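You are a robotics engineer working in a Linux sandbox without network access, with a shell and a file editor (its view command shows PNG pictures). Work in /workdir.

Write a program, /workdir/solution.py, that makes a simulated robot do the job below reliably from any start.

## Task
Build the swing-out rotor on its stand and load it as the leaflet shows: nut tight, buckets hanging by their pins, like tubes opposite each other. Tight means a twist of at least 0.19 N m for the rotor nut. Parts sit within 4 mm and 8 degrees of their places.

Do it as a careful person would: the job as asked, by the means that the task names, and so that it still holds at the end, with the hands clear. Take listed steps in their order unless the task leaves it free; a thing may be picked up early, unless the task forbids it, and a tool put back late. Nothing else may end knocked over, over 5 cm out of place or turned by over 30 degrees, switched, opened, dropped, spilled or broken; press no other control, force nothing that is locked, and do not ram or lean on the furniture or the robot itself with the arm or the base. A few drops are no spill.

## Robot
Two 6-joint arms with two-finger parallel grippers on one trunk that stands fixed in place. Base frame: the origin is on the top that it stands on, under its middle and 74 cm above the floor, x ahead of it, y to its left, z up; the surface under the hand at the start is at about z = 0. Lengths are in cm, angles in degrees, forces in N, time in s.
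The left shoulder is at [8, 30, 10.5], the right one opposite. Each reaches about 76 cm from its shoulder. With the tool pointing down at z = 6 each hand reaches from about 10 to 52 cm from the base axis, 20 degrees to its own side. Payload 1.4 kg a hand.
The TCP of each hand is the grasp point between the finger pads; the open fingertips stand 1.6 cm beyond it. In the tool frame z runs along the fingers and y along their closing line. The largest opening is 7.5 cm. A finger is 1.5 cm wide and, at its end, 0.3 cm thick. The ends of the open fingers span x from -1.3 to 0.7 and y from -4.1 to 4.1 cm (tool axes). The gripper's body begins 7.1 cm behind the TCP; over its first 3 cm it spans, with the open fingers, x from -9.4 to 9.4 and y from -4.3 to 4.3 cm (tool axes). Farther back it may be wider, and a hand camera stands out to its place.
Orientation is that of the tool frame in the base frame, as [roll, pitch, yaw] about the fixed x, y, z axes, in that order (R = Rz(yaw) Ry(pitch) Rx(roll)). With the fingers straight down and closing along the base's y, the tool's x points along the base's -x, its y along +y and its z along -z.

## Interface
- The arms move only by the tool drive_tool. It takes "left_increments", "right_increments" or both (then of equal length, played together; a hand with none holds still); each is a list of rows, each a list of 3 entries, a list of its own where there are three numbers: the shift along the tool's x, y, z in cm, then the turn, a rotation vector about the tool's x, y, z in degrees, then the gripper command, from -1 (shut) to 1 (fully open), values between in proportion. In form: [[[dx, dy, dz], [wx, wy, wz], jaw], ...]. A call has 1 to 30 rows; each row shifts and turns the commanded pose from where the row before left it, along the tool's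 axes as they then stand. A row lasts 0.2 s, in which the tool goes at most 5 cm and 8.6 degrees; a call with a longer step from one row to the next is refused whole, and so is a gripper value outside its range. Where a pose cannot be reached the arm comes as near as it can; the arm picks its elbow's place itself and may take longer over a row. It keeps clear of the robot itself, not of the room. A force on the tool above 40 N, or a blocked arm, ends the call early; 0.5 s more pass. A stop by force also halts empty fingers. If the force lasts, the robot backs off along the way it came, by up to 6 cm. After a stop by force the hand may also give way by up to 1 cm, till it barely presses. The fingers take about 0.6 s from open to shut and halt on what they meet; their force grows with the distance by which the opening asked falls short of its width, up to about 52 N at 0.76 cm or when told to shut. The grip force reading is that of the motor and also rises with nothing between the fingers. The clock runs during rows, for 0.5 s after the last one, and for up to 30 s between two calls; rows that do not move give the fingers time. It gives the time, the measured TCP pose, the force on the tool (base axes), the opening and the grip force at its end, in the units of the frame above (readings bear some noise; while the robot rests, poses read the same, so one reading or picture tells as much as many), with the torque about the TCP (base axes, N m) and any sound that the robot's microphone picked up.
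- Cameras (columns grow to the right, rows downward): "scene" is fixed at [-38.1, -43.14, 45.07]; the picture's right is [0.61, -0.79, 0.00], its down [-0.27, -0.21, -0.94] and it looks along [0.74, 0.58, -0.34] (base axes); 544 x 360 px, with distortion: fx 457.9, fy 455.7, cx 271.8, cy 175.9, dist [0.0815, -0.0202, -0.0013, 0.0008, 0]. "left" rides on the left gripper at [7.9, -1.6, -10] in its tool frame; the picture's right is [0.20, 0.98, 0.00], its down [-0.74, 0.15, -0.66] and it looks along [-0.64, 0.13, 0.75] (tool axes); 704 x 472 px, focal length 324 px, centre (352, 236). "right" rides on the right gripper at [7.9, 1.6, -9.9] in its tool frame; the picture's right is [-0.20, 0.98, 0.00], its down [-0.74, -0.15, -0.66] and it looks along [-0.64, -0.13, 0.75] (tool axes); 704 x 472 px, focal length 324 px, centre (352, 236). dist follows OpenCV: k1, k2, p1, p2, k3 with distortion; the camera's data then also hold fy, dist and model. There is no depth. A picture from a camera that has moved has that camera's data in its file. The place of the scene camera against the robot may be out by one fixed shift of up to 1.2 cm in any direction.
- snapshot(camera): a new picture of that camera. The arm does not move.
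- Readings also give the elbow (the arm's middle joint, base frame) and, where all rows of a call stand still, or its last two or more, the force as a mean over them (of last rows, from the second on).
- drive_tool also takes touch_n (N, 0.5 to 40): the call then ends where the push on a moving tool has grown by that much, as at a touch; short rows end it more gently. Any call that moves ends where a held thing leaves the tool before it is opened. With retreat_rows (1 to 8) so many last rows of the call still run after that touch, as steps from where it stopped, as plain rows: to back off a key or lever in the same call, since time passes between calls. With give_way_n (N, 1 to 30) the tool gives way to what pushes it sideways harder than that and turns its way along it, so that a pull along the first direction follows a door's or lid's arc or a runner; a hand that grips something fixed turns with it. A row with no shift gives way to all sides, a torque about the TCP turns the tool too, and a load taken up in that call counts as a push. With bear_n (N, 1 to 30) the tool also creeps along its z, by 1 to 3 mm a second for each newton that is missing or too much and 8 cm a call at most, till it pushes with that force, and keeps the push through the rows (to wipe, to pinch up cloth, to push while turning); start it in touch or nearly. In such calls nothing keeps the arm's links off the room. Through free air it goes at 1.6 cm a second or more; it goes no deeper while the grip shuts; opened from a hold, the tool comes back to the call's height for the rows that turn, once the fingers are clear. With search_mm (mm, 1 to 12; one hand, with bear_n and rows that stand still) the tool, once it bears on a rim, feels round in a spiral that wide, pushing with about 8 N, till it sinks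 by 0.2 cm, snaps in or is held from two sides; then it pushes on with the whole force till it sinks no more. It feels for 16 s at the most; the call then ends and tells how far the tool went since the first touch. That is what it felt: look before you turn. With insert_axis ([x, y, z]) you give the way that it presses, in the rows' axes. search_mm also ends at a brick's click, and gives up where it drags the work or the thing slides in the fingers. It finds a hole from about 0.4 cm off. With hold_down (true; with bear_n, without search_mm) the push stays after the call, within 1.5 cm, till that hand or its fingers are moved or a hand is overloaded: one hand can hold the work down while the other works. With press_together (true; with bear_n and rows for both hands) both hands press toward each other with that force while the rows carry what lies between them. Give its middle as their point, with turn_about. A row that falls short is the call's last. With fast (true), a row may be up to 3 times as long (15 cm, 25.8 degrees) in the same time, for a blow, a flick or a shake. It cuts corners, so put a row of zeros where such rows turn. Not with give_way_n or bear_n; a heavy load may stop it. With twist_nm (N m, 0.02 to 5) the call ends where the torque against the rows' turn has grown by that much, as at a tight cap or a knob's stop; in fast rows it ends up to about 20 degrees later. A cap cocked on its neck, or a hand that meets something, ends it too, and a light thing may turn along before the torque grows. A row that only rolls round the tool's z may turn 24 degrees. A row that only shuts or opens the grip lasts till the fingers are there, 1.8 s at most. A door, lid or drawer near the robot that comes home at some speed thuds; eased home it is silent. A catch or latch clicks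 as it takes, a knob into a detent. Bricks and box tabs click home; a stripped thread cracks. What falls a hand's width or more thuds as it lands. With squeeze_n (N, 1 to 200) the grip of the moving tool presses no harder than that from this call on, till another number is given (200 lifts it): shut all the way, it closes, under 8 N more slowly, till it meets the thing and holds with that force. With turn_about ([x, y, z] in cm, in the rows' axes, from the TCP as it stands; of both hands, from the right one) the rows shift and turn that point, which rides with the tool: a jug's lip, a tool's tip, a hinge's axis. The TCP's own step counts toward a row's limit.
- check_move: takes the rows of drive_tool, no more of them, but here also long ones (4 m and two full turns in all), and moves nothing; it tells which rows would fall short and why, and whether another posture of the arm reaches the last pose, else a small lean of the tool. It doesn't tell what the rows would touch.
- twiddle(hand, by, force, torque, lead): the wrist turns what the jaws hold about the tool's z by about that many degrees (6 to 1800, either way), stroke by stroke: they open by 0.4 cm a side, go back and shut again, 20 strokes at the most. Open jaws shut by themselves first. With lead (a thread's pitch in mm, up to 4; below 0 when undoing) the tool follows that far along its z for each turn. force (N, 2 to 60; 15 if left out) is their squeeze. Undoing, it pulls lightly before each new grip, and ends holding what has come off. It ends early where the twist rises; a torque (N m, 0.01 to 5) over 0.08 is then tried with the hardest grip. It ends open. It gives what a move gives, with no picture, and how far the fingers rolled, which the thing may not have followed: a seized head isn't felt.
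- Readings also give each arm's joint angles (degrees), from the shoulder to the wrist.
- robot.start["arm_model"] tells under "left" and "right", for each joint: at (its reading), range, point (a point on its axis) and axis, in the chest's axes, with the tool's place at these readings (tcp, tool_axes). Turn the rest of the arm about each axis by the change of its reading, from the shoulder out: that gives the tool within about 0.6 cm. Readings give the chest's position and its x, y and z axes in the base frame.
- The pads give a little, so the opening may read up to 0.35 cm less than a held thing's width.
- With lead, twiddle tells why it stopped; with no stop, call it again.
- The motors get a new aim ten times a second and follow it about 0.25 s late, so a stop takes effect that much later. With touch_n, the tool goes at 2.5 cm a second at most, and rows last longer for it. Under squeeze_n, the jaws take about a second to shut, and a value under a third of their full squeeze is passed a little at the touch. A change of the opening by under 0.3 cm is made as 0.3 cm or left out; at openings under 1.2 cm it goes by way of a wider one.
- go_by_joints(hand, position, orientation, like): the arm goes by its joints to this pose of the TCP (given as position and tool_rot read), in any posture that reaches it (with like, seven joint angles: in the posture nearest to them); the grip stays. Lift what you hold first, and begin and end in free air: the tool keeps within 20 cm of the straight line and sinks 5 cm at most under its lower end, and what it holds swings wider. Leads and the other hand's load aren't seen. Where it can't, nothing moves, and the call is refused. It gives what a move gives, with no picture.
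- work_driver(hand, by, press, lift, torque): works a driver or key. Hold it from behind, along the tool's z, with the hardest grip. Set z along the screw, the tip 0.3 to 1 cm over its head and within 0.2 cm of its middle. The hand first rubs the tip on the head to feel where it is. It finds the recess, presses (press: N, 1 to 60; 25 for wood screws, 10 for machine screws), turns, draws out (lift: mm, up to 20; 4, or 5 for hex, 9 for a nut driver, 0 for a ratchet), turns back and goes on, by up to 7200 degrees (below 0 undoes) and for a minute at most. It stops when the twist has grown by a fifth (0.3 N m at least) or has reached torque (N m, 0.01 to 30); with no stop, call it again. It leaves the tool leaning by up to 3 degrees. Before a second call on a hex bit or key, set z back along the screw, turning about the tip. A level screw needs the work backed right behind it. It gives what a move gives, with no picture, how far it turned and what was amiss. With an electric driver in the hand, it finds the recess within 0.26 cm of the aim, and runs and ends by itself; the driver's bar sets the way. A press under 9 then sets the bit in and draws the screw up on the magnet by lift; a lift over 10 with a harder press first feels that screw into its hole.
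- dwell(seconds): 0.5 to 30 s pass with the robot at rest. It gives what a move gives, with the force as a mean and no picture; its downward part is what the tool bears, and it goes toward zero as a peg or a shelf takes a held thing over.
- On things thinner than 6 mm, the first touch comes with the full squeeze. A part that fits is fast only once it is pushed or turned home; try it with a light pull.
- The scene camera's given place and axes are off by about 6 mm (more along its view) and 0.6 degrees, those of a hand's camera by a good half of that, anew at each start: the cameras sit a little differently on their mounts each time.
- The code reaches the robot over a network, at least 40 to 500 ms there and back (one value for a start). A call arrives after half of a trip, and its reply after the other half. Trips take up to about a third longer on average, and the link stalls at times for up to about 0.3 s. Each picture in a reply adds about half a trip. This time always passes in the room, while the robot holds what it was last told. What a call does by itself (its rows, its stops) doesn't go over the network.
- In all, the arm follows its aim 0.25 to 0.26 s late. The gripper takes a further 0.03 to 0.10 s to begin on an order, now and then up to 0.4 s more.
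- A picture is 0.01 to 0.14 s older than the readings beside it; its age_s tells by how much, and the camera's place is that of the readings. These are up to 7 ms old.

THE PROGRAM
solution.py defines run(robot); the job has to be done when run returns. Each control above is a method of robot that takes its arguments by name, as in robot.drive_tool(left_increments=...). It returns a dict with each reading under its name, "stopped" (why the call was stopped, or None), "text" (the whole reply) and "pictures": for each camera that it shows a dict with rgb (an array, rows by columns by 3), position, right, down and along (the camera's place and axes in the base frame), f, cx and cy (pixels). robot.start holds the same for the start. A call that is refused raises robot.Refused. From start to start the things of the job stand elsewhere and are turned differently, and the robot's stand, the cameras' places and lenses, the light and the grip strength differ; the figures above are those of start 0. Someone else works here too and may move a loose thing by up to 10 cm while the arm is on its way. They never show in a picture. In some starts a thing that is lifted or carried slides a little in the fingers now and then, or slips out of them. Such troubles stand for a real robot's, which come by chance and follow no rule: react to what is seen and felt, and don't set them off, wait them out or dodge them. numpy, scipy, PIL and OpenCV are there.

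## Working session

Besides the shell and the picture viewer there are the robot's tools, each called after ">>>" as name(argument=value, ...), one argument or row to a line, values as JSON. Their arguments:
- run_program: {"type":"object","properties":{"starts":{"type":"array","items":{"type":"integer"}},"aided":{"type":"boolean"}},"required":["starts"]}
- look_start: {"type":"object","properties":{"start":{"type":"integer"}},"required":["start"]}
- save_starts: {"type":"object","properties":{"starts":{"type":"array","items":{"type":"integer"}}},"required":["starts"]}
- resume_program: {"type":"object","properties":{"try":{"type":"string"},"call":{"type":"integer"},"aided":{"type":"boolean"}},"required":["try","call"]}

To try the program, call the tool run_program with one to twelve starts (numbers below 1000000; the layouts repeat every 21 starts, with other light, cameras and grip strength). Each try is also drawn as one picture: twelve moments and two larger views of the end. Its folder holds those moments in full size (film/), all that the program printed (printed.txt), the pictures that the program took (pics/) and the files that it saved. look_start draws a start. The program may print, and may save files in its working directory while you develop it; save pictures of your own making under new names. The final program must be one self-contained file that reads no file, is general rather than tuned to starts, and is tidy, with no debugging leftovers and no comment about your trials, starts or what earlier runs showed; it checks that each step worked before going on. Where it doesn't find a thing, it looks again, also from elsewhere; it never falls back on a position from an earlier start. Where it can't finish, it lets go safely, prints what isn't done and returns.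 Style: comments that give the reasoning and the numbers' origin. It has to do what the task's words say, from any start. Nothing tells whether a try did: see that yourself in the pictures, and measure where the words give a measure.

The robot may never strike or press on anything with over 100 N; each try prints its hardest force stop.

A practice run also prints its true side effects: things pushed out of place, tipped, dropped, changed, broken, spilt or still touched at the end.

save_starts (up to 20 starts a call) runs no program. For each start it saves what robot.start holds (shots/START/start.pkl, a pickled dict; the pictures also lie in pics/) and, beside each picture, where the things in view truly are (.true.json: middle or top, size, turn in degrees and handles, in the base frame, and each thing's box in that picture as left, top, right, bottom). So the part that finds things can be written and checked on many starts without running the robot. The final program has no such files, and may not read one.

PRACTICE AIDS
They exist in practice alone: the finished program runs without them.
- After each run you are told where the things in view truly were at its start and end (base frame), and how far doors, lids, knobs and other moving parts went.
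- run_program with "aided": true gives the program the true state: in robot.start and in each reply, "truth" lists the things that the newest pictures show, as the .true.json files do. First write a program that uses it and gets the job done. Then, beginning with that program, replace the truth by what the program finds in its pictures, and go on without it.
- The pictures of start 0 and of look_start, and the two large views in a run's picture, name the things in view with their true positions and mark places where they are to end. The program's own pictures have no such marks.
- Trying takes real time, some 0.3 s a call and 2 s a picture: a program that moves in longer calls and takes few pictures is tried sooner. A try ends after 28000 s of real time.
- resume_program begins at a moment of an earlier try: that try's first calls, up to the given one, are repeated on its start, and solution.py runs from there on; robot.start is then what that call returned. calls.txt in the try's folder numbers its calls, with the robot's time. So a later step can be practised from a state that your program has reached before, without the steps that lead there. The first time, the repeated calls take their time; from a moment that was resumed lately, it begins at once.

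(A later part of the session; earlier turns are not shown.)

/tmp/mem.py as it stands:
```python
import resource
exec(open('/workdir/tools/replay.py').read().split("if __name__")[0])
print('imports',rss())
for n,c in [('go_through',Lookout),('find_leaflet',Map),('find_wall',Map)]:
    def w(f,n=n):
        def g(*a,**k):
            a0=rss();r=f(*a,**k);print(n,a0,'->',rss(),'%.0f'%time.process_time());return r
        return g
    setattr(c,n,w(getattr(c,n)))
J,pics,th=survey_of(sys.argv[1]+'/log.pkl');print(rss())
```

```bash
cd /workdir && cat src/i_look.py; sed -n 1,230p src/j_job.py
```

```text
# ---------------------------------------------------------------------------- looking

# Postures for looking round, as Planner.posture() gives them for the left arm. On the near ring
# the fingertips stay over the tallest parts (12.5 cm) and well short of the leaflet.
NEAR_RING, FAR_RING = (17, 16.5, 0, 4), (27, 21, 0, 14)
NEAR_BEARINGS = {"left": (-15, -50, -85, 20, 60, 105), "right": (0, -45, -90, -20, 45)}
FAR_BEARINGS = {"left": (75, 42, 12, -18, -50), "right": (10, -22, -55)}
BACKLASH = spread(0.2, 0.4)  # the play in the joints shifts a hand by some millimetres, unread
ASKEW = spread(0.35, 4)  # a part that may not have gone right into its seat


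def slacks_of(thing):
    """How a thing can have moved since it was seen last, in its own axes; the likelier way first."""
    if isinstance(thing.parent, Hand):  # it can slide and turn in the plane of the pads
        to_own = in_axes(thing.local).T @ lever(thing.local[:3, 3] - PAD)
        return [to_own @ spread((0.35, 0.04, 0.35), (0.7, 6, 1.5)) @ to_own.T]
    if thing.seat:
        return [play_of(thing.shape) if thing.checked else ASKEW]
    if thing.shape is STAND:
        return [spread((0.5, 0.5, 0.1), (0.2, 0.2, 0)), spread(0, (0, 0, 6))]
    return [resting(thing.shape, thing.frame, 0.5, 0.12)]


class Lookout:
    """Keeps the map up to date, and moves the arms through it."""

    def __init__(self, robot):
        self.robot = robot
        self.arms = [Arm(robot, side) for side in ("left", "right")]
        self.world = None
        self.planner = Planner()
        self.last_seen = {}

    def snapshot(self, arm):
        return Picture(self.robot.snapshot(camera=arm.side)["pictures"][arm.side], arm)

    def survey(self):
        """Looks round with both hands, learns their errors and maps the table."""
        pictures = []
        for arm in self.arms:  # nothing is known yet, so straight up and in, then along the ring
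            arm.begin()
            here = self.planner.posture(arm, arm.read)
            way = [here, (here[0], here[1], 16, here[3], 8), (here[0], 24, 19, 0, 12)]
            for k, posture in enumerate([*((b, *NEAR_RING) for b in NEAR_BEARINGS[arm.side]), PARKED]):
                way.append(mirrored(arm, posture))
                legs = [self.planner.leg(*np.array(pair)) for pair in zip(way, way[1:])]
                arm.follow(self.planner.tools_at(arm, np.vstack(legs)), OPEN if k < 3 else 0.0)
                way = way[-1:]
                pictures.append(self.snapshot(arm))
                if k < 3:
                    arm.eye.calibrate(pictures[-1])
                pictures[-1].shelve()
            arm.parked = True
        self.map_from(pictures)
        for arm in self.arms:
            for bearing in FAR_BEARINGS[arm.side]:
                goal = self.planner.tools_at(arm, [mirrored(arm, (bearing, *FAR_RING))])
                if self.planner.room(arm, goal, 0.0)[0] > 3:
                    self.move(arm, goal[0])
                    pictures.append(self.snapshot(arm))
                    pictures[-1].shelve()
        self.map_from(pictures)

    def go_through(self, pictures, shapes):
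        """Measures the known things in these pictures, and adds those of these kinds that are new."""
        world = self.world
        for thing in world.things:
            thing.merit = 0.0
        for picture in pictures:
            world.begin(picture)
            for thing in world.in_view(picture, 75):
                seen = world.measure(picture, [thing], picture.hand.rest, [BACKLASH])
                thing.merit += 0 if seen is None else 1 if seen else -0.7
                if seen and not shapes:
                    world.turn(picture, thing)
            for shape in shapes:
                world.discover(picture, shape)
            picture.shelve()
        for shape in PARTS:
            for rank, thing in enumerate(sorted(world.of(shape), key=lambda thing: -thing.merit)):
                if thing.merit <= 0 or rank >= shape.count + bool(shapes):
                    world.things.remove(thing)

    def learn_errors(self, pictures):
        """Begins a map with the parts that can't be mistaken. Tells how well the pictures agree."""
        self.world = self.planner.world = Map(self.arms)
        self.go_through(pictures, (SLEEVE, BUCKET, STAND))
        return sum(thing.merit - 1 for thing in self.world.things)

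    def map_from(self, pictures):
        """Makes the map afresh from these pictures."""
        postures = [arm.read for arm in self.arms]
        for arm in self.arms:
            own = [picture for picture in pictures if picture.hand is arm]
            for picture in own:
                picture.mask_hand()
            tints = sorted((picture.greenest() for picture in own), key=sum)
            arm.eye.table_tint = np.median(tints[:len(tints) * 2 // 3], 0)
        # A wrong fit among the first would mislead all later ones, so several orders are tried.
        orders = [pictures, pictures[::-1], pictures[1::2] + pictures[::2]]
        self.learn_errors(max(orders, key=self.learn_errors))
        world = self.world
        world.things.clear()
        world.find_leaflet(pictures)
        self.go_through(pictures, PARTS)
        self.go_through(pictures, ())
        self.place_rack()
        world.table = world.from_above(pictures, TABLE)
        world.find_wall()
        for arm, read in zip(self.arms, postures):
            arm.read = read

    def place_rack(self):
        """The rack is not looked for: its tubes stand in a row along its middle."""
        tubes = [tube for tube in self.world.of(*TUBES) if not tube.parent and not lies(tube.frame)]
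        if len(tubes) == 4:
            places = np.array([tube.place * (1, 1, 0) for tube in tubes])
            row = np.linalg.svd(places - places.mean(0))[2][0]
            frame = upright(places.mean(0), bearing_of(row))
            rack = self.world.of(RACK) or [self.world.add(RACK, frame, spread(0, 0))]
            rack[0].local = frame

    def lose(self, thing):
        self.last_seen[thing.shape] = thing.place
        self.world.things.remove(thing)

    def missing(self):
        return [shape for shape in PARTS if len(self.world.of(shape)) < shape.count]

    def look(self, arm, *wanted):
        """Takes a picture and measures all in it. Tells for each wanted thing if it was seen."""
        world, picture = self.world, self.snapshot(arm)
        world.begin(picture)
        things = [thing for thing in world.in_view(picture, 45) if thing.shape is not LEAFLET]
        # All that stands is first laid on the picture together, and then the stand with its load:
        # many edges at once don't catch on their neighbours, as those of one part may.
        at_rest = [thing for thing in things if not isinstance(thing.parent, Hand)]
        if len(at_rest) > 1:
            world.measure(picture, at_rest, arm.rest, [BACKLASH])
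        seated = [thing for thing in things if thing.checked]
        seen = {}
        if seated:
            stand = seated[0].bearers[-1]
            seen[stand] = world.measure(picture, [stand, *seated], stand.slot, slacks_of(stand))
        for thing in things:
            sought = thing in wanted and not thing.checked
            if thing in seen:
                world.measure(picture, [thing])
            else:
                seen[thing] = world.measure(picture, [thing], thing.slot, slacks_of(thing), sought)
            if seen[thing]:
                thing.merit = 1.0
                world.turn(picture, thing)
            elif seen[thing] is False and thing.shape is STAND:
                world.find_again(picture, thing)
            elif seen[thing] is False and not thing.parent:
                # It may only be hidden by an arm, unless the bare table shows in its place.
                bare = picture.share_of(TABLE, thing.frame[None], thing.shape.inside)[0] > 0.4
                thing.merit = min(thing.merit, 1) - 0.6 * bare - 1.1 * sought
                if thing.merit < 0:
                    self.lose(thing)
        for shape in self.missing():
            world.discover(picture, shape, fallen=True)
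        self.place_rack()
        return [seen.get(thing) for thing in wanted]

    def move(self, arm, goal, opening=None):
        """Takes an arm to a pose by a free way, once the other one is out of the way."""
        for other in self.arms:
            if other is not arm:
                self.park(other)
        self.travel(arm, goal, opening)

    def travel(self, arm, goal, opening=None):
        gap = arm.gap if opening is None else max(arm.gap, opening)
        arm.follow(self.planner.route(arm, goal, gap), opening)

    def park(self, arm):
        if not arm.parked:
            self.travel(arm, self.planner.parking(arm))
            arm.parked = True

    def viewpoints(self):
        """Arms and tool poses to look from, over all that stands."""
        found = []
        for arm in self.arms:
            tools = self.planner.tools_at(arm, [
                mirrored(arm, (bearing, out, height, yaw, pitch))
                for bearing in range(-105, 121, 15) for yaw in (-75, -35, 0, 35, 75)
                for out, height, pitch in ((16, 16.5, 5), (26, 17, 6), (27, 22, 18), (37, 19, 22),
                                           (47, 19, 36))])
            tools = tools[self.planner.leeway(arm, tools) > 2]
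            found += [(arm, tool) for tool in tools[self.planner.room(arm, tools, 0.0) > 1.5]]
        return found

    def search(self, shapes):
        """Looks for missing parts, each time from where most of the likely places are in view.

        Tells if all parts of these kinds are then in the map.
        """
        if not set(shapes) & set(self.missing()):
            return True
        spots = TABLE_GRID[(TABLE_GRID % 2 == 0).all(1) & (self.world.table.ravel() > -0.9)]
        chance = 0.02 + sum(np.exp(-(norm(spots - self.last_seen[shape] * (1, 1, 0)) / 14) ** 2)
                            for shape in shapes if shape in self.last_seen)
        chance = chance * np.where(norm(spots - (25, 15, 0)) < 52, 1, 0.1)
        views, clear = self.viewpoints(), []
        for arm, tool in views:  # the camera sees 47 by 36 degrees to a side; its hand hides the top
            x, y, z = carry(inv(tool @ arm.eye.mount), spots).T
            clear.append((abs(x) < 0.95 * z) & (y > -0.62 * z) & (y < 0.6 * z)
                         & ((y < -0.1 * z) | (abs(x) > 0.4 * z)) & (z < 42))
        clear = np.array(clear, np.float32)
        for _ in range(18):
            best = (clear @ chance).argmax()
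            chance, clear[best] = chance * (1 - 0.75 * clear[best]), 0
            try:
                self.move(*views[best], 0.0)
            except NoWay:
                continue
            self.look(views[best][0])
            if not set(shapes) & set(self.missing()):
                return True
        return False
# ---------------------------------------------------------------------------- the job

class Seat(collections.namedtuple("Seat", "parent local entry mouth within keyed", defaults=[True])):
    """A place for a part, at `local` in the parent thing's frame (or on the table).

    The part passes over the parent when it is `entry` higher, and begins to fit at `mouth`
    higher, where it should be `within` that much of the middle. If `keyed`, its turn matters.
    """

    @property
    def frame(self):
        """Upright under the mouth, even if the parent is a bucket that hangs a little askew."""
        if not self.parent:
            return self.local
        frame = self.parent.frame @ self.local
        return upright(carry(frame, self.mouth * EZ) - self.mouth * EZ, yaw_of(frame))

    @property
    def deep(self):
        """Whether it is a long smooth bore, which guides the part by itself."""
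        return self.mouth > 5

    @property
    def chain(self):
        return [self.parent, *self.parent.bearers] if self.parent else []

    def in_view(self, arm, tool):
        """Whether its mouth is well inside the picture's near edge, 36 degrees off the middle."""
        _, down, along = carry(inv(tool @ arm.eye.mount), carry(self.frame, self.mouth * EZ))
        return down > -0.6 * along


ROTOR_LEVEL = SHOULDER + COLLAR.height
WASHER_LEVEL = ROTOR_LEVEL + ROTOR.height
NUT_LEVEL = WASHER_LEVEL + WASHER.height
THREAD = 0.8  # the nut drops on to the stud until it is this far from the washer
TWIST = 0.29  # N m beyond friction: 0.19 is asked, and the stand begins to spin at about 0.8
SLEEVE_FLOOR, TUBE_FLOOR = 0.8, 0.6  # of a sleeve in its bucket, and of a tube in its sleeve
ORDER = ([COLLAR], [ROTOR], [WASHER], [NUT], [BUCKET], [SLEEVE], TUBES)
TOLERANCE = (0.4, 8.0)  # how far off and how askew the task lets a part sit
SPARE_ROUNDS = 14  # for troubles, in each step of the leaflet
REGRIP = -30.0  # the merit of a grip on a lying part that will only do to lay it down elsewhere
HOVER = 1.4  # the room under a part, or under the fingertips, before they come down


def clearance(shape, frame):
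    """How high a hand rises from its grip for the fingertips to be well over the part."""
    return HOVER + (shape.radius + 0.8 if lies(frame) else shape.height - GRIPS[shape].floor)


def pick_lift(shape, frame):
    """How high a hand stands over its grip to look, and to draw the part out."""
    return RACK.height + 1 if shape in TUBES and not lies(frame) else clearance(shape, frame)


def spot_at(frame, keyed=False):
    """A place on the table to set a part down on for a while."""
    return Seat(None, frame, 0.5, 0.0, 0.5, keyed)


def home_of(thing):
    """The place where a part stands now: on the table, or in a hole of the rack."""
    frame, depth = upright(thing.place, yaw_of(thing.frame)), RACK.height - TUBE_FOOT
    return Seat(None, frame, depth + 0.5, depth, 0.15) if thing.shape in TUBES else spot_at(frame)


def slant_cost(shape, pitch):
    """What a hand's pitch costs in fitting a part: the camera must look down on the close fits.

    Past 33 degrees it loses sight of a tube's tip, but that finds its hole from 5 mm off.
    """
    cost = np.where(pitch > 33, 3.0, 0.0) if shape in TUBES else np.where(pitch > 47, np.inf, 0.0)
    return np.where((pitch < -25) | (pitch > 78), np.inf, cost)


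class Job(Lookout):
    inspected = tight = reviewed = False
    fruitless = 0  # searches
    targets = ()  # the seats still to try for the held part, the best first
    target = None  # the one that it is being fitted into

    def seats_for(self, shape):
        """The free seats for this kind of part, farthest first, as a hand reaches over the near."""
        world = self.world
        if shape is BUCKET:
            place = pose((FORK_RADIUS, 0, FORK_FLOOR + PIN_RADIUS - PIN_HEIGHT))
            seats = [Seat(world.of(ROTOR)[0], upright((0, 0, 0), yaw) @ place, 6.3, 1.0, 0.06)
                     for yaw in range(0, 360, 90)]
        elif shape is SLEEVE or shape in TUBES:
            holder, floor, within = ((BUCKET, SLEEVE_FLOOR, 0.06) if shape is SLEEVE
                                     else (SLEEVE, TUBE_FLOOR, 0.15))
            seats = [Seat(thing, pose(floor * EZ), holder.height - floor, holder.height - floor,
                          within) for thing in world.of(holder) if thing.seat]
        else:
            level, mouth, within = {COLLAR: (SHOULDER, SHAFT_TOP, 0.09),
                                    ROTOR: (ROTOR_LEVEL, SHAFT_TOP, 0.05),
                                    WASHER: (WASHER_LEVEL, STUD_TOP, 0.05),
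                                    NUT: (NUT_LEVEL + THREAD, STUD_TOP, 0.05)}[shape]
            seats = [Seat(world.of(STAND)[0], pose(level * EZ), STUD_TOP - level, mouth - level,
                          within)]
        done = [thing for thing in world.of(*(TUBES if shape in TUBES else [shape])) if thing.seat]

        def allowed(seat):
            # Seats side by side are 9 cm apart, opposite ones 12.7. Like tubes go opposite.
            apart = [(norm(seat.frame[:2, 3] - thing.place[:2]), thing.shape) for thing in done]
            return all(distance > 4 and (shape not in TUBES or (distance > 11) == (other is shape))
                       for distance, other in apart)

        return sorted(filter(allowed, seats), key=self.nearness)

    def nearness(self, seat):
        return -norm(seat.frame[:3, 3] - self.arms[0].linkage.base)

    def under(self, seat):
        """What a seat rests on: the grips are made to pass it closely."""
        on_stand = seat.parent and seat.parent.shape is STAND
        return [thing for thing in self.world.things
                if thing is seat.parent or (on_stand and thing.parent is seat.parent)]

    def merits(self, arm, thing, frame=None, seat=None):
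        """The merit of each grip on a part: where it stands or would stand, or in a seat."""
        shape = thing.shape
        frame = seat.frame if seat else thing.frame if frame is None else frame
        lift = seat.entry + HOVER if seat else pick_lift(shape, frame)
        skip = [thing, *self.under(seat)] if seat else [thing, thing.parent]
        tools = grips_on(shape, frame)
        return self.planner.merit(arm, tools, lift, opening_for(shape, frame), skip)

    def free_spots(self, thing, radius):
        """Spots on the table with this much room and some to spare, to set a part down on."""
        width = int(4 * radius + 8)
        table = cv2.blur(self.world.table, (width, width)).ravel()
        spots = TABLE_GRID[(table > -0.1) & (TABLE_GRID % 2 == 0).all(1)]
        for other in self.world.things:
            if other is not thing:
                spots = spots[other.distance(spots) > radius + 3.5 + 3 * (other.shape is STAND)]
        return spots[norm(spots - MAST_PLACE) > 14 + radius]

    def handovers(self, thing, period, picks, ends):
        """Options, as plan() lists them, to set a part down for the other hand or a better grip."""
        last = max(self.arms, key=lambda arm: ends[arm].max())
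        spots = self.free_spots(thing, thing.shape.radius)
        for arm in (arm for arm in self.arms if np.isfinite(picks[arm].max())):
            cost = sum((norm(spots - each.linkage.base * (1, 1, 0)) - best) ** 2
                       for each, best in ((last, 28), (arm, 33 + 10 * (arm is last))))
            for _ in range(min(5, len(spots))):
                spot = spots[cost.argmin()]
                cost[norm(spots - spot) < 5] = np.inf
                there = {each: self.merits(each, thing, upright(spot)) for each in {arm, last}}
                for k in range(int(period // 10) or 1):
                    put, take = (np.roll(there[each], -k, 0) if period else
                                 over_turns(there[each], 0) for each in (arm, last))
                    rest = (take + ends[last]).max() / 2 - 2.5
                    yield ((picks[arm] + over_turns(put, period)) / 2 + rest, arm,
                           spot_at(upright(spot, YAWS[k]), period > 0))

    def righting(self, thing, at_seat):
        """The merit of each grip on a lying part for what follows, given the pitches' at its seat.

        The hand tips by a right angle. Then a tube goes to its seat, and others on to the table.
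        """
        shape, frame, pitch = thing.shape, thing.frame, LYING_PITCHES + 90 - 180 * BEHIND
        if shape in TUBES:
            merits = np.interp(pitch, PITCHES, np.maximum(at_seat, REGRIP), REGRIP, REGRIP)
        else:  # beyond these pitches the hand would meet the table, or a finger the bucket's pin
            fits = (pitch < 75) & (pitch > (0 if shape is BUCKET else -57))
            merits = np.where(fits, (48 - abs(pitch)) / 4 - 3 * BEHIND, REGRIP)
        merits = np.where(BY_FOOT, REGRIP, merits) - 2 * (SWIVEL != 0)
        # Where it is swivelled, its other end must not be pressed against anything.
        ways = heading(bearing_of(frame[:3, 2]) + 180 * (1 - BY_FOOT) + SWIVEL)
        spots = carry(grips_on(shape, frame)[:, 0], [PAD]) + np.c_[[0.4, 0.8]] * shape.height * ways
        room = np.min([other.distance(spots.reshape(-1, 3)).reshape(-1, 2)
                       for other in self.world.things if not other.parent and other is not thing],
                      (0, 2))
        return np.where((SWIVEL == 0) | (room[:, None] > shape.radius + 0.4), merits, -np.inf)

    def plan(self, thing, seat):
        """The best way to take a part toward its seat: merit, arm, grip and where it goes next."""
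        shape, fallen = thing.shape, lies(thing.frame)
        period = shape.period if thing.turn_known else 0
        picks = {arm: self.merits(arm, thing) for arm in self.arms}
        tools = grips_on(shape, thing.frame)
        for arm, tool in thing.failed:
            apart = norm(rotvec((tools @ inv(tool)).reshape(-1, 4, 4))).reshape(tools.shape[:2])
            picks[arm] -= 3 * np.exp(-(apart / 25) ** 2)
        ends = {arm: over_turns(self.merits(arm, thing, seat=seat), period)
                - slant_cost(shape, PITCHES) for arm in self.arms}
        if fallen:
            ends = {arm: self.righting(thing, ends[arm].max(0)) for arm in self.arms}
        options = [(picks[arm] + ends[arm], arm, seat) for arm in self.arms]
        if shape not in TUBES and not fallen and max(merits.max() for merits, *_ in options) < 0.4:
            options += self.handovers(thing, period, picks, ends)
        merits, arm, target = max(options, key=lambda option: option[0].max())
        return merits.max(), arm, np.unravel_index(merits.argmax(), merits.shape), target

    def inspect(self, thing, enough, others=()):
        """Looks at a thing from close by and from different sides, until it was seen often enough.

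        For each picture that showed it, tells which of the others were seen.
        """
        sightings, used = [], []
        for _ in range(enough + 3):
            top = max(each.place[2] + each.shape.height for each in [thing, *others])
            tools = pose([*thing.place[:2], top + 3], hand_axes(YAWS[:, None], PITCHES))
            merits = np.array([self.planner.merit(arm, tools, 1.3, OPEN, ()) for arm in self.arms])
            for yaw in used:
                merits -= 2 * np.exp(-(wrap(YAWS - yaw) / 35) ** 2)[:, None]
            if not np.isfinite(merits.max()):
                break
            arm, yaw, pitch = np.unravel_index(merits.argmax(), merits.shape)
            used.append(YAWS[yaw])
            self.move(self.arms[arm], tools[yaw, pitch], OPEN)
            seen, *rest = self.look(self.arms[arm], thing, *others)
            sightings += [rest] if seen else []
            if len(sightings) == enough or thing not in self.world.things:
                break
        return sightings

    def headroom(self, arm, tool, gap, least, *skip):
        """How far a hand can go straight up from a pose: at best until it is over all parts."""
        lifts = np.arange(least, max(12.5 - tool[2, 3], least + 0.5), 1.0)
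        tools = raised(tool, lifts)
        free = ((self.planner.leeway(arm, tools) > 2)
                & (self.planner.room(arm, tools, gap, arm.load, skip) > 0.5))
        return lifts[max(np.cumprod(free).sum() - 1, 0)]

    def pick(self, arm, thing, grip):
        """Takes a part. Returns False, with empty hand, if it stands otherwise than planned."""
        shape, planned, turn_known = thing.shape, thing.frame, thing.turn_known
        low, opening = clearance(shape, planned), opening_for(shape, planned)
```

```bash
cd /workdir && sed -n 231,700p src/j_job.py
```

```text
        high = self.headroom(arm, grips_on(shape, planned)[grip], opening,
                             pick_lift(shape, planned), thing)
        for k, lift in enumerate([high, low] if high > low + 2 else [low]):
            goal = raised(grips_on(shape, thing.frame)[grip], lift)
            if k == 0:
                self.move(arm, goal, opening)
            else:
                arm.follow([goal])
            seen = self.look(arm, thing)[0]
            if seen is False or (seen is None and lift == low):
                raise Trouble(f"the {shape.name} is not where it was")
            change = step_between(planned, thing.frame, thing.landmark)
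            turned = (shape.period or lies(planned)) and abs(change[5]) > 10
            if norm(change[:3]) > 1.2 or turned or thing.turn_known != turn_known:
                return False
        if not turn_known and not lies(planned):
            raise Trouble(f"the pins of the {shape.name} are not seen")
        if not arm.reaches(raised(grips_on(shape, thing.frame)[grip], -0.3)):
            raise Trouble(f"the arm does not get down to the {shape.name}")
        for _ in range(3):
            goal = grips_on(shape, thing.frame)[grip]
            arm.arrive(goal, goal[:3, 3], 0.12, tries=2)
            if self.look(arm, thing)[0] is False:
                raise Trouble(f"the {shape.name} has moved away")
            miss = grips_on(shape, thing.frame)[grip][:3, 3] - arm.true()[:3, 3]
            if norm(miss[:2]) < 0.22 and abs(miss[2]) < 0.12:
                break
        self.grasp(arm, thing)
        # A lying part may have its other end under the rotor.
        arm.rise(self.headroom(arm, arm.true(), arm.gap, 1.5) if lies(planned) else high)
        return True

    def grasp(self, arm, thing):
        """Shuts the fingers on a part, which then rides with the hand in the map."""
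        shape, local = thing.shape, inv(arm.true()) @ thing.frame
        arm.shut(GRIPS[shape].squeeze)
        # The pads give by up to 0.35, and a foot is up to 0.7 narrower than the head.
        if not -0.55 - 0.7 * lies(thing.frame) < arm.gap - GRIPS[shape].width < 0.35:
            raise Trouble(f"the fingers missed the {shape.name}")
        # They set the part midway between them, and parallel to them.
        at = carry(inv(local), PAD) * EZ
        held, axis = carry(local, at), local[:3, 2]
        straighten = about(held, unit(np.cross(EY, axis)) * math.degrees(math.asin(axis[1])))
        doubt = spread(0.08, 2.0 if shape in TUBES else 1.2)
        self.world.put(thing, arm, pose(-held[1] * EY) @ straighten @ local,
                       lever(-at) @ doubt @ lever(-at).T)
        arm.load, thing.seat, thing.checked, self.target = thing, None, False, None

    def turned(self, arm, seat):
        """The seat in the turn in which the held part is best brought there; None if it can't be."""
        shape, local = arm.load.shape, arm.load.local
        pitch = math.degrees(math.atan2(-local[0, 2], -local[2, 2]))
        by_foot = carry(inv(local), PAD)[2] < GRIPS[shape].floor - 2
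        if seat.mouth and (by_foot or np.isinf(slant_cost(shape, pitch))):
            return None
        turns = pose(axes=rot(np.outer(np.arange(0, 360, seat.keyed and shape.period or 10), EZ)))
        merits = self.planner.merit(arm, seat.frame @ turns @ inv(local), seat.entry + HOVER,
                                    arm.gap + 1.0, self.under(seat))
        if not np.isfinite(merits.max()):
            return None
        return seat._replace(local=seat.local @ turns[merits.argmax()])

    def bring(self, arm, seat):
        """Brings the held part over its seat. Returns the seat in the turn that is to be used."""
        tool = raised(seat.frame @ inv(arm.load.local), seat.entry + HOVER)
        if seat.parent and not seat.in_view(arm, tool):
            # A long part in a slanting hand hides its seat, so first look from farther back.
            ahead = heading(hand_angles(tool)[0])
            views = np.array([pose(up * EZ - back * ahead) @ tool
                              for back in (3, 6, 9, 12, 15) for up in (0, 1.5, 3, 5, -3)])
            good = ((self.planner.leeway(arm, views) > 2)
                    & (self.planner.room(arm, views, arm.gap, arm.load) > 0.6)
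                    & [seat.in_view(arm, view) for view in views])
            if good.any():
                self.move(arm, views[good.argmax()])
                self.sight(arm, seat)
        for _ in range(2):  # once more if the part or its seat turns out to have shifted
            seat = self.target = self.turned(arm, seat)
            if not seat:
                raise Trouble(f"the {arm.load.shape.name} has slid too far in the fingers")
            self.move(arm, raised(seat.frame @ inv(arm.load.local), seat.entry + HOVER))
            self.sight(arm, seat)
            miss = step_between(arm.load.frame, raised(seat.frame, seat.entry + HOVER),
                                arm.load.place)
            if norm(miss[:3]) < 1.2 and norm(miss[3:5]) < 4:
                break
        return seat

    def sight(self, arm, seat):
        """Measures the held part and its seat in one picture."""
        self.world.loosen(arm.load, 0.001 * slacks_of(arm.load)[0] + spread(0.01, 0.1))
        seen = self.look(arm, arm.load, *seat.chain)
        if seen[0] is False:  # it may have swung far
            self.world.loosen(arm.load, 8 * slacks_of(arm.load)[0])
            seen = self.look(arm, arm.load, *seat.chain)
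        if not seen[0] and seat.mouth:  # unseen, it can only be set down on the table
            self.targets = [each for k, each in enumerate(self.targets) if k < 1 or not each.mouth]
            raise Trouble(f"the {arm.load.shape.name} is not seen in the hand")
        if False in seen[1:] and not any(seen[1:]):
            raise Trouble(f"the {seat.parent.shape.name} is not where it was")

    def line_up(self, arm, seat, height):
        """Holds the part this high over its seat, and corrects until a picture agrees."""
        for _ in range(4):
            wanted = raised(seat.frame, height)
            arm.arrive(wanted @ inv(arm.load.local), wanted[:3, 3], seat.within)
            self.sight(arm, seat)
            miss = step_between(arm.load.frame, raised(seat.frame, height), arm.load.place)
            twist = abs(miss[5]) if arm.load.shape.period and seat.mouth else 0
            if norm(miss[:2]) < 1.3 * seat.within and norm(miss[3:5]) < 1.5 and twist < 1:
                break

    @staticmethod
    def height_over(arm, seat):
        return arm.load.landmark[2] - carry(seat.frame, arm.load.shape.landmark)[2]

    def lower(self, arm, seat, level):
        """Lowers the held part to a level over its seat. Tells if it got there."""
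        start = self.height_over(arm, seat)
        for asked in np.linspace(start, level, max(int((start - level) / 1.3), 0) + 2)[1:]:
            arm.sink(self.height_over(arm, seat) - asked)
            # The arm gives way by 1 cm to 10 N, so a part that is held up is pressed gently.
            for size in (0.1, 0.2, 0.3, None):
                height = self.height_over(arm, seat)
                if height < asked + 0.22:
                    break
                if size is None:
                    return False
                self.wiggle(arm, size)
                if height < seat.mouth - 0.2:  # it is in its hole, so friction holds it back
                    arm.sink(np.clip(self.height_over(arm, seat) - asked, 0, 0.35))
        return True

    @staticmethod
    def wiggle(arm, size):
        """Feels round for the hole, rocking the part so that it does not jam."""
        aim, place, angles = arm.aim, arm.load.place, np.arange(12) * 60.0
        rocked = arm.shake(aim, place, 1.2 * np.sin(np.radians(angles * 1.5 + 45)))
        twists = 16 * size * (arm.load.shape.period > 0) * np.sin(np.radians(angles / 2))
        arm.run([*(pose(size * heading(angle)) @ about(place, twist * EZ) @ each
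                   for angle, twist, each in zip(angles, twists, rocked)), aim])

    def push_home(self, arm, seat):
        """Lowers a part that is lined up all the way. Tells if it went in."""
        thing = arm.load
        if not self.lower(arm, seat, max(seat.mouth - 0.7, 0)):
            return False
        # A part slides the last millimetre of a deep bore by itself. One that was held up may have
        # slid between the fingers instead, and a tube swings aside unfelt, so it is checked early.
        for level in [seat.mouth - 2] * (thing.shape in TUBES) + [0.1 if seat.deep else -0.05]:
            self.lower(arm, seat, level)
            seen = self.look(arm, thing, *seat.chain)[0]
            aside = norm(carry(inv(thing.frame) @ seat.frame, seat.mouth * EZ)[:2])
            if (seen is False or aside > 1.3
                    or self.height_over(arm, seat) > level + (0.5 if seat.deep else 0.35)):
                return False
        return True

    def insert(self, arm, seat):
        """Puts the held part into its seat. Returns the seat in the turn that the part has."""
        seat = self.bring(arm, seat)
        if not seat.mouth:
            self.line_up(arm, seat, 0.7)
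            arm.sink(self.height_over(arm, seat) + 0.2)
            return seat
        for _ in range(3):
            if seat.entry > seat.mouth + 1:
                self.line_up(arm, seat._replace(within=0.12), seat.entry + 0.3)
            self.line_up(arm, seat, seat.mouth + 0.2 + seat.within)
            if self.push_home(arm, seat):
                return seat
            arm.rise(max(seat.mouth + 0.5 - self.height_over(arm, seat), 0.3))
            self.sight(arm, seat)
        raise Trouble(f"the {arm.load.shape.name} does not go into its place")

    def note_released(self, arm, seat):
        thing, arm.load = arm.load, None
        thing.seat, thing.merit = seat if seat.parent else None, 1.0
        self.world.put(thing, seat.parent, seat.local, play_of(thing.shape) if seat.parent
                       else resting(thing.shape, seat.local, 0.4))

    def let_go(self, arm, seat):
        """Opens, draws back, and looks how the part sits."""
        thing = arm.load
        arm.set_opening(arm.gap + 1.1)
        self.note_released(arm, seat)
        arm.rise(clearance(thing.shape, thing.frame))
        if self.look(arm, thing, *seat.chain)[0]:
            thing.checked = self.sits(thing)

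    @staticmethod
    def sits(thing, within=0.3, tilt=5.0):
        """Whether a part is in its seat; unless told so, by a stricter measure than the task's."""
        if not thing.seat:
            return False
        off = carry(thing.local, thing.shape.landmark) - carry(thing.seat.local, thing.shape.landmark)
        return max(norm(off[:2]), off[2]) < within and (thing.seat.deep or tilt_of(thing.local) < tilt)

    def ways_down(self, arm):
        """Spots in easy reach for the held part: to stand on, or to lie on, ready for a new grip."""
        shape, base = arm.load.shape, arm.linkage.base * (1, 1, 0)

        def some(radius):
            spots = self.free_spots(arm.load, radius)
            cost = abs(norm(spots - base) - 32) + 0.2 * norm(spots - self.world.of(STAND)[0].place)
            return spots[np.argsort(cost + 12 * self.planner.random.random(len(spots)))[:25]]

        def promising(spot):
            laid = Thing(shape, spot.frame, None)
            return any(self.plan(laid, seat)[0] > REGRIP / 2 for seat in self.seats_for(shape)[:1])

        standing, lying = [spot_at(upright(spot)) for spot in some(shape.radius)], []
        for spot in some(shape.height / 2 - 1.5) if shape.fallen else ():
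            # The wrist tips back far enough for the next grip only if the part lies across the arm.
            for axis in shape.fallen.axes[abs(shape.fallen.axes @ unit(spot - base) - 0.2) < 0.09]:
                tip = rot(math.degrees(math.acos(axis[2])) * unit(np.cross(EZ, axis)))
                lying.append(spot_at(pose(spot + shape.fallen.level * EZ, tip) @ pose(-shape.middle)))
        yield from () if shape in TUBES else standing
        yield from (spot for spot in lying if self.turned(arm, spot) and promising(spot))
        yield from standing + lying

    def place(self, arm):
        """Puts the held part into the first of its targets that this grip allows, or down."""
        targets = (self.targets.pop(0) for _ in range(len(self.targets)))
        for target in itertools.chain(targets, self.ways_down(arm)):
            seat = self.turned(arm, target)
            if seat:
                return self.let_go(arm, self.insert(arm, seat))
        raise Trouble(f"there is no place to put the {arm.load.shape.name}")

    def transfer(self, thing, seat):
        """Brings a part to a seat, or a step nearer to it. Tells if there is a way to do so."""
        merit, arm, grip, target = self.plan(thing, seat)
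        if not np.isfinite(merit):
            return False
        tool = grips_on(thing.shape, thing.frame)[grip]
        if not thing.parent and not lies(thing.frame):
            thing.homes = [home_of(thing)]
        # If the target will not do, another seat may; else the part is put back and taken anew.
        self.targets = [target, target, *self.seats_for(thing.shape), *thing.homes]
        try:
            if self.pick(arm, thing, grip):
                self.place(arm)
        except Trouble:
            thing.failed.append((arm, tool))
            self.inspected &= thing.shape is not ROTOR  # the shaft's turn may be mistaken
            raise
        return True

    def fit_one(self, shapes):
        """Brings one part of these kinds to its seat, or a step nearer to it."""
        pairs = [(thing, seat) for shape in shapes for seat in self.seats_for(shape)
                 for thing in self.world.of(shape) if not thing.seat]
        pairs.sort(key=lambda pair: (round(self.nearness(pair[1]), 1),
                                     norm(pair[0].place - self.arms[0].linkage.base)))
        if not pairs:
            raise Trouble(f"no {shapes[0].name} can be found")
        if not any(self.transfer(*pair) for pair in pairs):
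            self.inspect(pairs[0][0], 1)  # the map may be mistaken about it
            raise Trouble(f"no {shapes[0].name} can be reached")

    def check(self, thing):
        """Finds out how a part sits that was let go over its seat, and sets it anew if need be."""
        if not self.inspect(thing, 2):  # it may have stayed at the mouth
            self.world.put(thing, thing.parent, raised(thing.seat.local, thing.seat.mouth), ASKEW)
            if not self.inspect(thing, 2):
                self.lose(thing)
                raise Trouble(f"the {thing.shape.name} is not in its place")
        thing.checked = self.sits(thing)
        if not thing.checked:
            self.transfer(thing, thing.seat)
            raise Trouble(f"the {thing.shape.name} did not sit right")

    def stroke_for(self, nut):
        """The arm, first yaw, pitch and sweep of the best clockwise stroke round the nut."""
        seat = nut.seat._replace(local=pose(NUT_LEVEL * EZ), entry=THREAD + 1)
        merits = np.array([self.merits(arm, nut, seat=seat) for arm in self.arms])
        worst = np.minimum.accumulate([np.roll(merits, k, 1) for k in range(19)])
        worst = worst + 1.2 * np.sqrt(np.arange(19))[:, None, None, None]
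        steps, arm, yaw, pitch = np.unravel_index(worst.argmax(), worst.shape)
        if steps < 3:
            raise Trouble("there is no room to turn the nut")
        return self.arms[arm], yaw, pitch, 10.0 * steps

    def nut_height(self, arm, nut):
        """Measures how far the nut still is from the washer."""
        self.world.loosen(nut, spread((0.01, 0.01, 0.07), 0.2))
        if not self.look(arm, nut, nut.parent)[0]:
            nut.checked = False
            raise Trouble("the nut is not seen on its stud")
        return nut.local[2, 3] - NUT_LEVEL

    def tighten(self):
        """Runs the nut down, stroke by stroke, until the hand has twice felt the twist asked."""
        nut, opening = self.world.of(NUT)[0], GRIPS[NUT].width + SLACK
        arm, yaw, pitch, sweep = self.stroke_for(nut)
        turns = np.linspace(0, -sweep, int(sweep / 7.5) + 1)

        def tools():
            first = grips_on(NUT, upright(nut.place, yaw_of(nut.parent.frame)))[yaw, pitch]
            return np.array([about(nut.place, turn * EZ) @ first for turn in turns])

        at = len(turns) // 2
        self.move(arm, raised(tools()[at], NUT.height + 1), opening)
        self.nut_height(arm, nut)
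        # The fingers slip at about 0.015 N m for each newton of squeeze, which spares the thread.
        squeeze, idle, felt = 30, [0.1], 0
        # The thread's pitch is 1.25 mm, so 6.5 turns lead down; twice as many are allowed.
        for _ in range(int(13 * 360 / sweep)):
            arm.follow(tools()[at::-1])
            height = self.nut_height(arm, nut)
            arm.arrive(tools()[0], nut.place, 0.15, tries=2)
            arm.shut(squeeze)
            aims = arm.aims_for(raised(tools(), -0.25 if height > THREAD - 0.15 else -0.08))
            # Fingers that slip for long climb off the nut, so near its seat it goes row by row.
            at, stride, twists = 0, 1 if height < 0.3 else 6, []
            while at < len(aims) - 1 and felt < 2 and sum(each > TWIST / 2 for each in twists) < 4:
                arm.run(aims[at + 1:at + stride + 1])
                at = min(at + stride, len(aims) - 1)
                twists.append(arm.twist - np.median(idle))
                felt += twists[-1] > TWIST
                if twists[-1] < TWIST / 2:
                    idle.append(arm.twist)
            arm.set_opening(opening)
            if felt == 2:
                arm.rise(NUT.height + 1)
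                if self.nut_height(arm, nut) > 0.25:
                    raise Trouble("the nut jams before it is down")
                nut.seat, self.tight = nut.seat._replace(local=pose(NUT_LEVEL * EZ)), True
                return
            squeeze += 8 * (max(twists) > TWIST / 2)
        raise Trouble("the nut does not get tight")

    def recover(self):
        """After a trouble: finds out what the hands still hold, and lifts them straight clear."""
        for arm in self.arms:
            if arm.parked:
                continue
            arm.play([arm.aim] * 3)
            if arm.load and not arm.holds():
                seat = self.target
                if seat and norm(arm.load.place[:2] - seat.frame[:2, 3]) < 1:
                    self.note_released(arm, seat)  # it may well have dropped into its place
                else:
                    self.lose(arm.load)
                    arm.load = None
            if not arm.load and arm.opening == 0 and arm.gap > 0.4:
                arm.set_opening(arm.gap + 1.1)
            lifts = np.arange(0, 12, 0.5)
            tools = raised(arm.true(), lifts)
            room = self.planner.room(arm, tools, arm.gap, arm.load)
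            merits = np.minimum(room, 1.2) + 0.3 * np.minimum(lifts, 3) * (room[0] < 3)
            reached = np.cumprod(self.planner.leeway(arm, tools) > 1)
            arm.rise(lifts[np.argmax(np.where(reached, merits, -np.inf))])

    def lacking(self, shapes):
        """How many parts of these kinds are not in their seats."""
        return sum(shape.count - sum(bool(thing.seat) for thing in self.world.of(shape))
                   for shape in shapes)

    def open_step(self):
        """The kinds of part of the first step that is not done; None if all are."""
        return next((shapes for shapes in ORDER
                     if self.lacking(shapes) or (NUT in shapes and not self.tight)), None)

    def undone(self):
        if not self.world:
            return ["all"]
        steps = [f"{self.lacking([shape])} x {shape.name}" for shapes in ORDER for shape in shapes
                 if self.lacking([shape])]
        return steps + ["tightening the nut"] * (not self.tight) or ["the last check"]

    def advance(self):
        """Does the next thing that is due. Returns False once there is none."""
        holding = [arm for arm in self.arms if arm.load]
        unchecked = [thing for thing in self.world.things if thing.seat and not thing.checked]
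        shapes = self.open_step()
        if holding:
            self.place(holding[0])
        elif unchecked:
            self.check(unchecked[0])
        elif not shapes:
            if self.reviewed:
                return False
            self.reviewed = True
            self.review()
        elif not self.world.of(STAND)[0].turn_known or not self.inspected:
            self.inspected = len(self.inspect(self.world.of(STAND)[0], 2)) > 0
            if not (self.inspected and self.world.of(STAND)[0].turn_known):
                raise Trouble("the stand's shaft is not seen")
        elif NUT in shapes and any(nut.seat for nut in self.world.of(NUT)):
            self.tighten()
        else:
            if self.fruitless < 4 and not self.search(shapes):
                self.fruitless += 1
            self.fit_one(shapes)
        return True

    def work(self):
        rounds, shaken = collections.Counter(), False
        while True:
            shapes = self.open_step() or TUBES
            rounds[shapes[0]] += 1
            if rounds[shapes[0]] > SPARE_ROUNDS + 3 * sum(shape.count for shape in shapes):
                raise Stuck("too much has gone wrong")
            try:
                if shaken:
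                    self.recover()
                shaken = False
                if not self.advance():
                    return
            except Trouble as trouble:
                print(trouble)
                shaken = True

    def review(self):
        """Looks over the loaded rotor from two sides. Only the tubes can still be set anew."""
        parts = [thing for thing in self.world.things if thing.seat]
        for thing in parts:  # they are measured afresh
            self.world.put(thing, thing.parent, thing.seat.local, play_of(thing.shape))
        sightings = self.inspect(self.world.of(STAND)[0], 2, parts)
        for thing, seen in zip(parts, zip(*sightings)):
            gone = thing.shape in TUBES and False in seen and not any(seen)
            if gone or not self.sits(thing, *TOLERANCE):
                print(f"a {thing.shape.name} does not look right")
                thing.checked = thing.shape not in TUBES

    def build(self):
        self.survey()
        self.search(PARTS)
        if not self.world.of(STAND):
            raise Stuck("the stand is not found")
        self.work()

    def leave(self):
        """Sets down what a hand still holds, and takes both hands clear."""
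        for arm in self.arms:
            self.targets = list(arm.load.homes) if arm.load else []
            for _ in range(3 * bool(arm.load)):
                with contextlib.suppress(Trouble):
                    self.recover()
                    if arm.load:
                        self.place(arm)
            if arm.load:  # all else has failed, so it is let go as low as there is room for
                lifts = np.arange(0, -20, -0.5)
                room = self.planner.room(arm, raised(arm.true(), lifts), arm.gap, arm.load)
                with contextlib.suppress(Trouble):
                    arm.sink(-lifts[np.argmax(room < 0.3)])
                arm.load, arm.opening = None, min(arm.gap + 1.1, OPEN)
        for arm in 2 * self.arms:
            with contextlib.suppress(Trouble):
                self.recover()
                self.park(arm)


def run(robot):
    job = Job(robot)
    try:
        job.build()
        print("The rotor is built and loaded.")
    except (Stuck, Trouble) as reason:
        print(f"Given up: {reason}. Not done: {', '.join(job.undone())}.")
    if job.world:
        job.leave()
```

```bash
cd /workdir && cat tools/build.py tools/foot.py; ls /tmp/*.py | head -50; cat tools/simall.sh; cat /tmp/drop.py
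```

```text
import glob,sys,os
def source(dev=False):
    return '\n\n\n'.join(open(f).read().strip('\n') for f in sorted(glob.glob('/workdir/src/[a-y]_*.py')))+'\n'
if __name__=='__main__':
    s=source()
    for extra in sys.argv[1:]: s+='\n\n'+open(extra).read()
    compile(s,'solution.py','exec');open('/workdir/solution.py','w').write(s);print(len(s.splitlines()),'lines')
import glob,pickle,time,traceback,functools
DEV=dict(stop=None)
NAME={'rotor stand':'stand','swing bucket':'bucket','tube sleeve':'sleeve','thick washer':'washer','rotor nut':'nut'}
np.set_printoptions(suppress=True,linewidth=200,precision=2)
_f=open('dev.txt','a');N=dict(calls=0,pics=0,depth=0,t=0)
import builtins
def L(*a): builtins.print('%4d'%N['calls'],' '*N['depth'],*a,file=_f,flush=True)
def _d(x):
    if isinstance(x,Arm): return x.side[0].upper()
    if isinstance(x,Thing): return '%s%s'%(x.shape.name,x.place.round(1))
    if isinstance(x,Seat): return 'seat(%s %s)'%(x.parent.shape.name if x.parent else 'table',x.frame[:3,3].round(1))
    if isinstance(x,Shape): return x.name
    if isinstance(x,np.ndarray): return str(x[:3,3].round(1)) if x.shape==(4,4) else str(x.round(2)) if x.size<8 else '..'
    if isinstance(x,(list,tuple)): return '('+','.join(map(_d,x))+')' if len(x)<7 else '..'
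    return '%.2f'%x if isinstance(x,float) else str(x)
def trace(cls,name,post=None):
    f=getattr(cls,name,None)
    if f is None: return
    def g(self,*a,**k):
        N['depth']+=1;t=time.process_time()
        try: r=f(self,*a,**k)
        except Trouble as e: N['depth']-=1;L(name,*map(_d,a),'!!',e);raise
        N['depth']-=1;L(name,*(map(_d,a) if name not in('sight','lower','insert','bring') else ()),'->',_d(r) if r is not None else '',post(self,*a) if post else '',*(['%.1fs'%(time.process_time()-t)] if time.process_time()-t>2 else []));return r
    setattr(cls,name,g)
def _post(self,arm,*a): return 'posture %s'%Planner.posture(arm,arm.true()).round(0)
for n in 'plan inspect insert let_go survey tighten stroke_for recover search check review'.split(): trace(Job,n)
trace(Job,'pick',lambda s,arm,*a:'gap %.2f %s'%(arm.gap,_post(s,arm)));trace(Job,'bring',_post)
def _rel(s,arm,seat,*a):
    m=step_between(seat.frame,arm.load.frame,arm.load.place);return 'rel %s tilt %.1f twist %.1f F %s'%(m[:3].round(2),tilt_of(arm.load.frame),wrap(m[5],arm.load.shape.period or 1e-3),arm.reply[arm.side+'_contact_force'])
for n in 'sight lower'.split(): trace(Job,n,_rel)
_arr,_run=Arm.arrive,Arm.run;TR=[]
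def arun(self,*a,**k): _run(self,*a,**k);TR.append(self.true())
def arrive(self,goal,pivot,*a,**k):
    TR.clear()
    try: _arr(self,goal,pivot,*a,**k)
    finally: L('arrive z%.1f'%pivot[2],*[(10*step_between(t,goal,pivot)[:3]).round(1) for t in TR],'rot %.1f'%norm(step_between(TR[-1],goal,pivot)[3:]) if TR else '')
Arm.arrive,Arm.run=arrive,arun
_wig=Job.wiggle
def wig(self,arm,*a): L('before wiggle h %.2f aim-read %.2f'%(self.height_over(arm,self.target),arm.aim[2,3]-arm.read[2,3]),arm.reply[arm.side+'_contact_force']);return _wig(arm,*a)
Job.wiggle=wig
NOTES=[];FITS=[];_try,_mea,_upd=Map.try_fit,Map.measure,Map.update
def tryf(self,*a): f=_try(self,*a);FITS.append([f,False]);return f
def upd(self,rows,info,pull):
    for f in FITS: f[1]=f[1] or (f[0] is not None and f[0].info is info)
    _upd(self,rows,info,pull)
def mea(self,p,ts,*a):
    FITS.clear();r=_mea(self,p,ts,*a)
    NOTES.extend((ts,f,k>0) for k,(f,used) in enumerate(FITS) if f is not None and (k==0 or used));del NOTES[:-200];return r
Map.try_fit,Map.measure,Map.update=tryf,mea,upd
class P(pickle.Pickler):
    def persistent_id(s,o): return ('S',o.name) if isinstance(o,Shape) else ('C',o.__name__) if isinstance(o,type) and globals().get(o.__name__) is o else ('N',0) if isinstance(o,Proxy) else None
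_look=Lookout.look;_snap=Lookout.snapshot
def snap(self,arm):
    global PIC;PIC=_snap(self,arm);return PIC
Lookout.snapshot=snap
def look(self,arm,*wanted):
    P(open('before%03d.pkl'%N['pics'],'wb')).dump((self.world,arm,wanted,self.last_seen))
    NOTES.clear();before=set(self.world.things);r=_look(self,arm,*wanted)
    out=['%s%s q%.2f s%.2f x%.0f'%('*'*lo,ts[0].shape.name[:3] if len(ts)==1 else 'G%d'%len(ts),f.quality,f.share,f.surprise) for ts,f,lo in NOTES if lo or (len(ts)==1 and ts[0] in wanted[:2]) or f.share>0.5 and(f.quality<0.5)]
    ch=['%s%s'%('+' if t not in before else '-',_d(t)) for t in before^set(self.world.things)]
    L('look#%d'%(N['pics']-1),arm.side[0],''.join('?' if x is None else 'T' if x else 'F' for x in r),' | '.join(out),*ch)
    p=PIC;pickle.dump(dict(data=N['data'],camera=p.camera,f=p.focal,mount=arm.eye.mount,gap=p.gap,things=[(t.shape.name,t.frame,t.turn_known,t in wanted) for t in self.world.things],truth=N.get('truth')),open('look%03d.pkl'%(N['pics']-1),'wb'))
    return r
Lookout.look=look
_play=Arm.play
def play(self,*a,**k):
    r=_play(self,*a,**k)
    if r: L('STOP',r,self.reply[self.side+'_ft_torque'],self.reply[self.side+'_contact_force'],'gap',self.gap,[l for l in self.reply['text'].split('\n') if 'reach' in l])
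    return r
Arm.play=play
class Proxy:
    def __init__(s,robot): s.r=robot;s.start=robot.start;s.Refused=robot.Refused;s.log=[];s.survey=True
    def __getattr__(s,n):
        f=getattr(s.r,n)
        def g(**k):
            r=f(**k);N['calls']+=1
            for k2 in r:
                if 'sound' in k2 or 'hear' in k2: L('SOUND',k2,r[k2])
            if n=='snapshot':
                N['truth']=r.get('truth');N['data']={a:b for a,b in r['pictures'][k['camera']].items() if a!='rgb'};cv2.imwrite('p%03d.png'%N['pics'],r['pictures'][k['camera']]['rgb'][...,::-1]);N['pics']+=1
                if s.survey: r['cam']=k['camera'];r['gap']=[a for a in s.job.arms if a.side==k['camera']][0].gap;s.log.append(r)
            return r
        return g
def save_state(job):
    P(open('state%04d.pkl'%N['calls'],'wb')).dump(job)
def load_state(path,robot):
    class U(pickle.Unpickler):
        def persistent_load(s,k): return robot if k[0]=='N' else globals()[k[1]] if k[0]=='C' else [v for v in globals().values() if isinstance(v,Shape) and v.name==k[1]][0]
    job=U(open(path,'rb')).load();job.robot=robot;N['calls']=int(path[-8:-4])
    for a in job.arms: a.robot=robot
    for t in job.world.things: t.__dict__.setdefault('failed',[])
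    return job
_adv=Job.advance
def advance(self):
    save_state(self);L('=== state saved');return _adv(self)
Job.advance=advance
_survey=Job.survey
def survey(self):
    try: _survey(self)
    finally:
        if self.robot.survey: pickle.dump((self.robot.start,self.robot.log),open('log.pkl','wb'));self.robot.survey=False;self.robot.log=[]
    L(' '.join('%s/%.0f'%(_d(t),t.merit)+('y%.0f'%yaw_of(t.frame) if t.shape.period and t.turn_known else '') for t in self.world.things),[s.name for s in self.missing()])
    L([a.errors[:6].round(1) for a in self.arms])
Job.survey=survey
trace(Job,'nut_height',lambda s,arm,n:'')
_run_all=run;_init=Job.__init__
def init(self,robot): robot.job=self;_init(self,robot)
Job.__init__=init
def main(robot): _run_all(robot)
_print=builtins.print
def print(*a): L('PRINT',*a);_print(*a)
def resumed(path,robot):
    job=robot.job=load_state(glob.glob('/workdir/runs/'+path.split('/')[0]+'*')[0]+'/state%04d.pkl'%int(path.split('/')[1]),robot);robot.survey=False;return job
def go_on(job):
    try: job.work()
    except Stuck as e: print('Stuck',e)
    job.leave()
def run(robot):
    try: main(Proxy(robot))
    except (Exception,SystemExit) as e:
        L(traceback.format_exc()[-600:] if not isinstance(e,(Trouble,Stuck)) else e);print('EXC',repr(e))
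    L('cpu %.0f'%time.process_time(),'pics',N['pics'])
/tmp/a.py
/tmp/as.py
/tmp/b.py
/tmp/drop.py
/tmp/e1.py
/tmp/ed.py
/tmp/ex.py
/tmp/exp.py
/tmp/foot_survey.py
/tmp/lf.py
/tmp/lf2.py
/tmp/lf3.py
/tmp/lf4.py
/tmp/lf5.py
/tmp/liq.py
/tmp/main.py
/tmp/mem.py
/tmp/new_job_head.py
/tmp/q.py
/tmp/sv.py
/tmp/sv2.py
/tmp/t.py
/tmp/t2.py
/tmp/tab.py
/tmp/tp.py
/tmp/tw.py
/tmp/wall.py
/tmp/z.py
cd /workdir;(timeout 560 python3 tools/sim.py 0 1 2 3 4 5 6 7 8 9 > /tmp/a.txt 2>&1 & timeout 560 python3 tools/sim.py 10 11 12 13 14 15 16 17 18 19 > /tmp/b.txt 2>&1; wait); cat /tmp/a.txt /tmp/b.txt | uniq | cut -c1-220
# test rig: lets each kind of part go once during its lift
DROPS={}
_rise=Arm.rise;_rng=np.random.default_rng(int(time.time()))
def rise(self,height):
    t=self.load
    if t and not self.robot.job.target and not DROPS.get(t.shape) and t.shape is not COLLAR:
        DROPS[t.shape]=1;h=min(height,_rng.uniform(3.5,6.5)) if t.shape is not RED_TUBE else height
        _rise(self,h);self.load=None;self.set_opening(self.gap+1.0);self.run([raised(self.aim,3)]);self.shut(20);self.load=t;L('PRINT rig: let go at %.1f'%h);self.run([self.aim])
    _rise(self,height)
Arm.rise=rise
```

```bash
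cd /workdir && python3 tools/build.py tools/foot.py && time python3 tools/smoke.py 2>&1 | tail -5; time python3 /tmp/mem.py runs/034_start98 2>&1 | tail
```

```text
2580 lines
the fingers missed the collar
the fingers missed the collar
Given up: too much has gone wrong. Not done: 1 x collar, 1 x rotor, 1 x washer, 1 x nut, 4 x bucket, 4 x sleeve, 2 x red tube, 2 x yellow tube, tightening the nut.
imports 83 now, 83 peak
go_through 144 now, 144 peak -> 140 now, 157 peak 7
go_through 140 now, 157 peak -> 140 now, 158 peak 13
go_through 140 now, 158 peak -> 140 now, 158 peak 19
go_through 140 now, 158 peak -> 140 now, 158 peak 24
find_leaflet 140 now, 158 peak -> 154 now, 158 peak 25
go_through 154 now, 158 peak -> 142 now, 169 peak 38
go_through 142 now, 169 peak -> 164 now, 169 peak 42
find_wall 164 now, 169 peak -> 164 now, 169 peak 42
164 now, 169 peak
real	0m55.321s
user	1m19.692s
sys	0m0.506s

real	0m29.243s
user	0m42.141s
sys	0m0.386s
```

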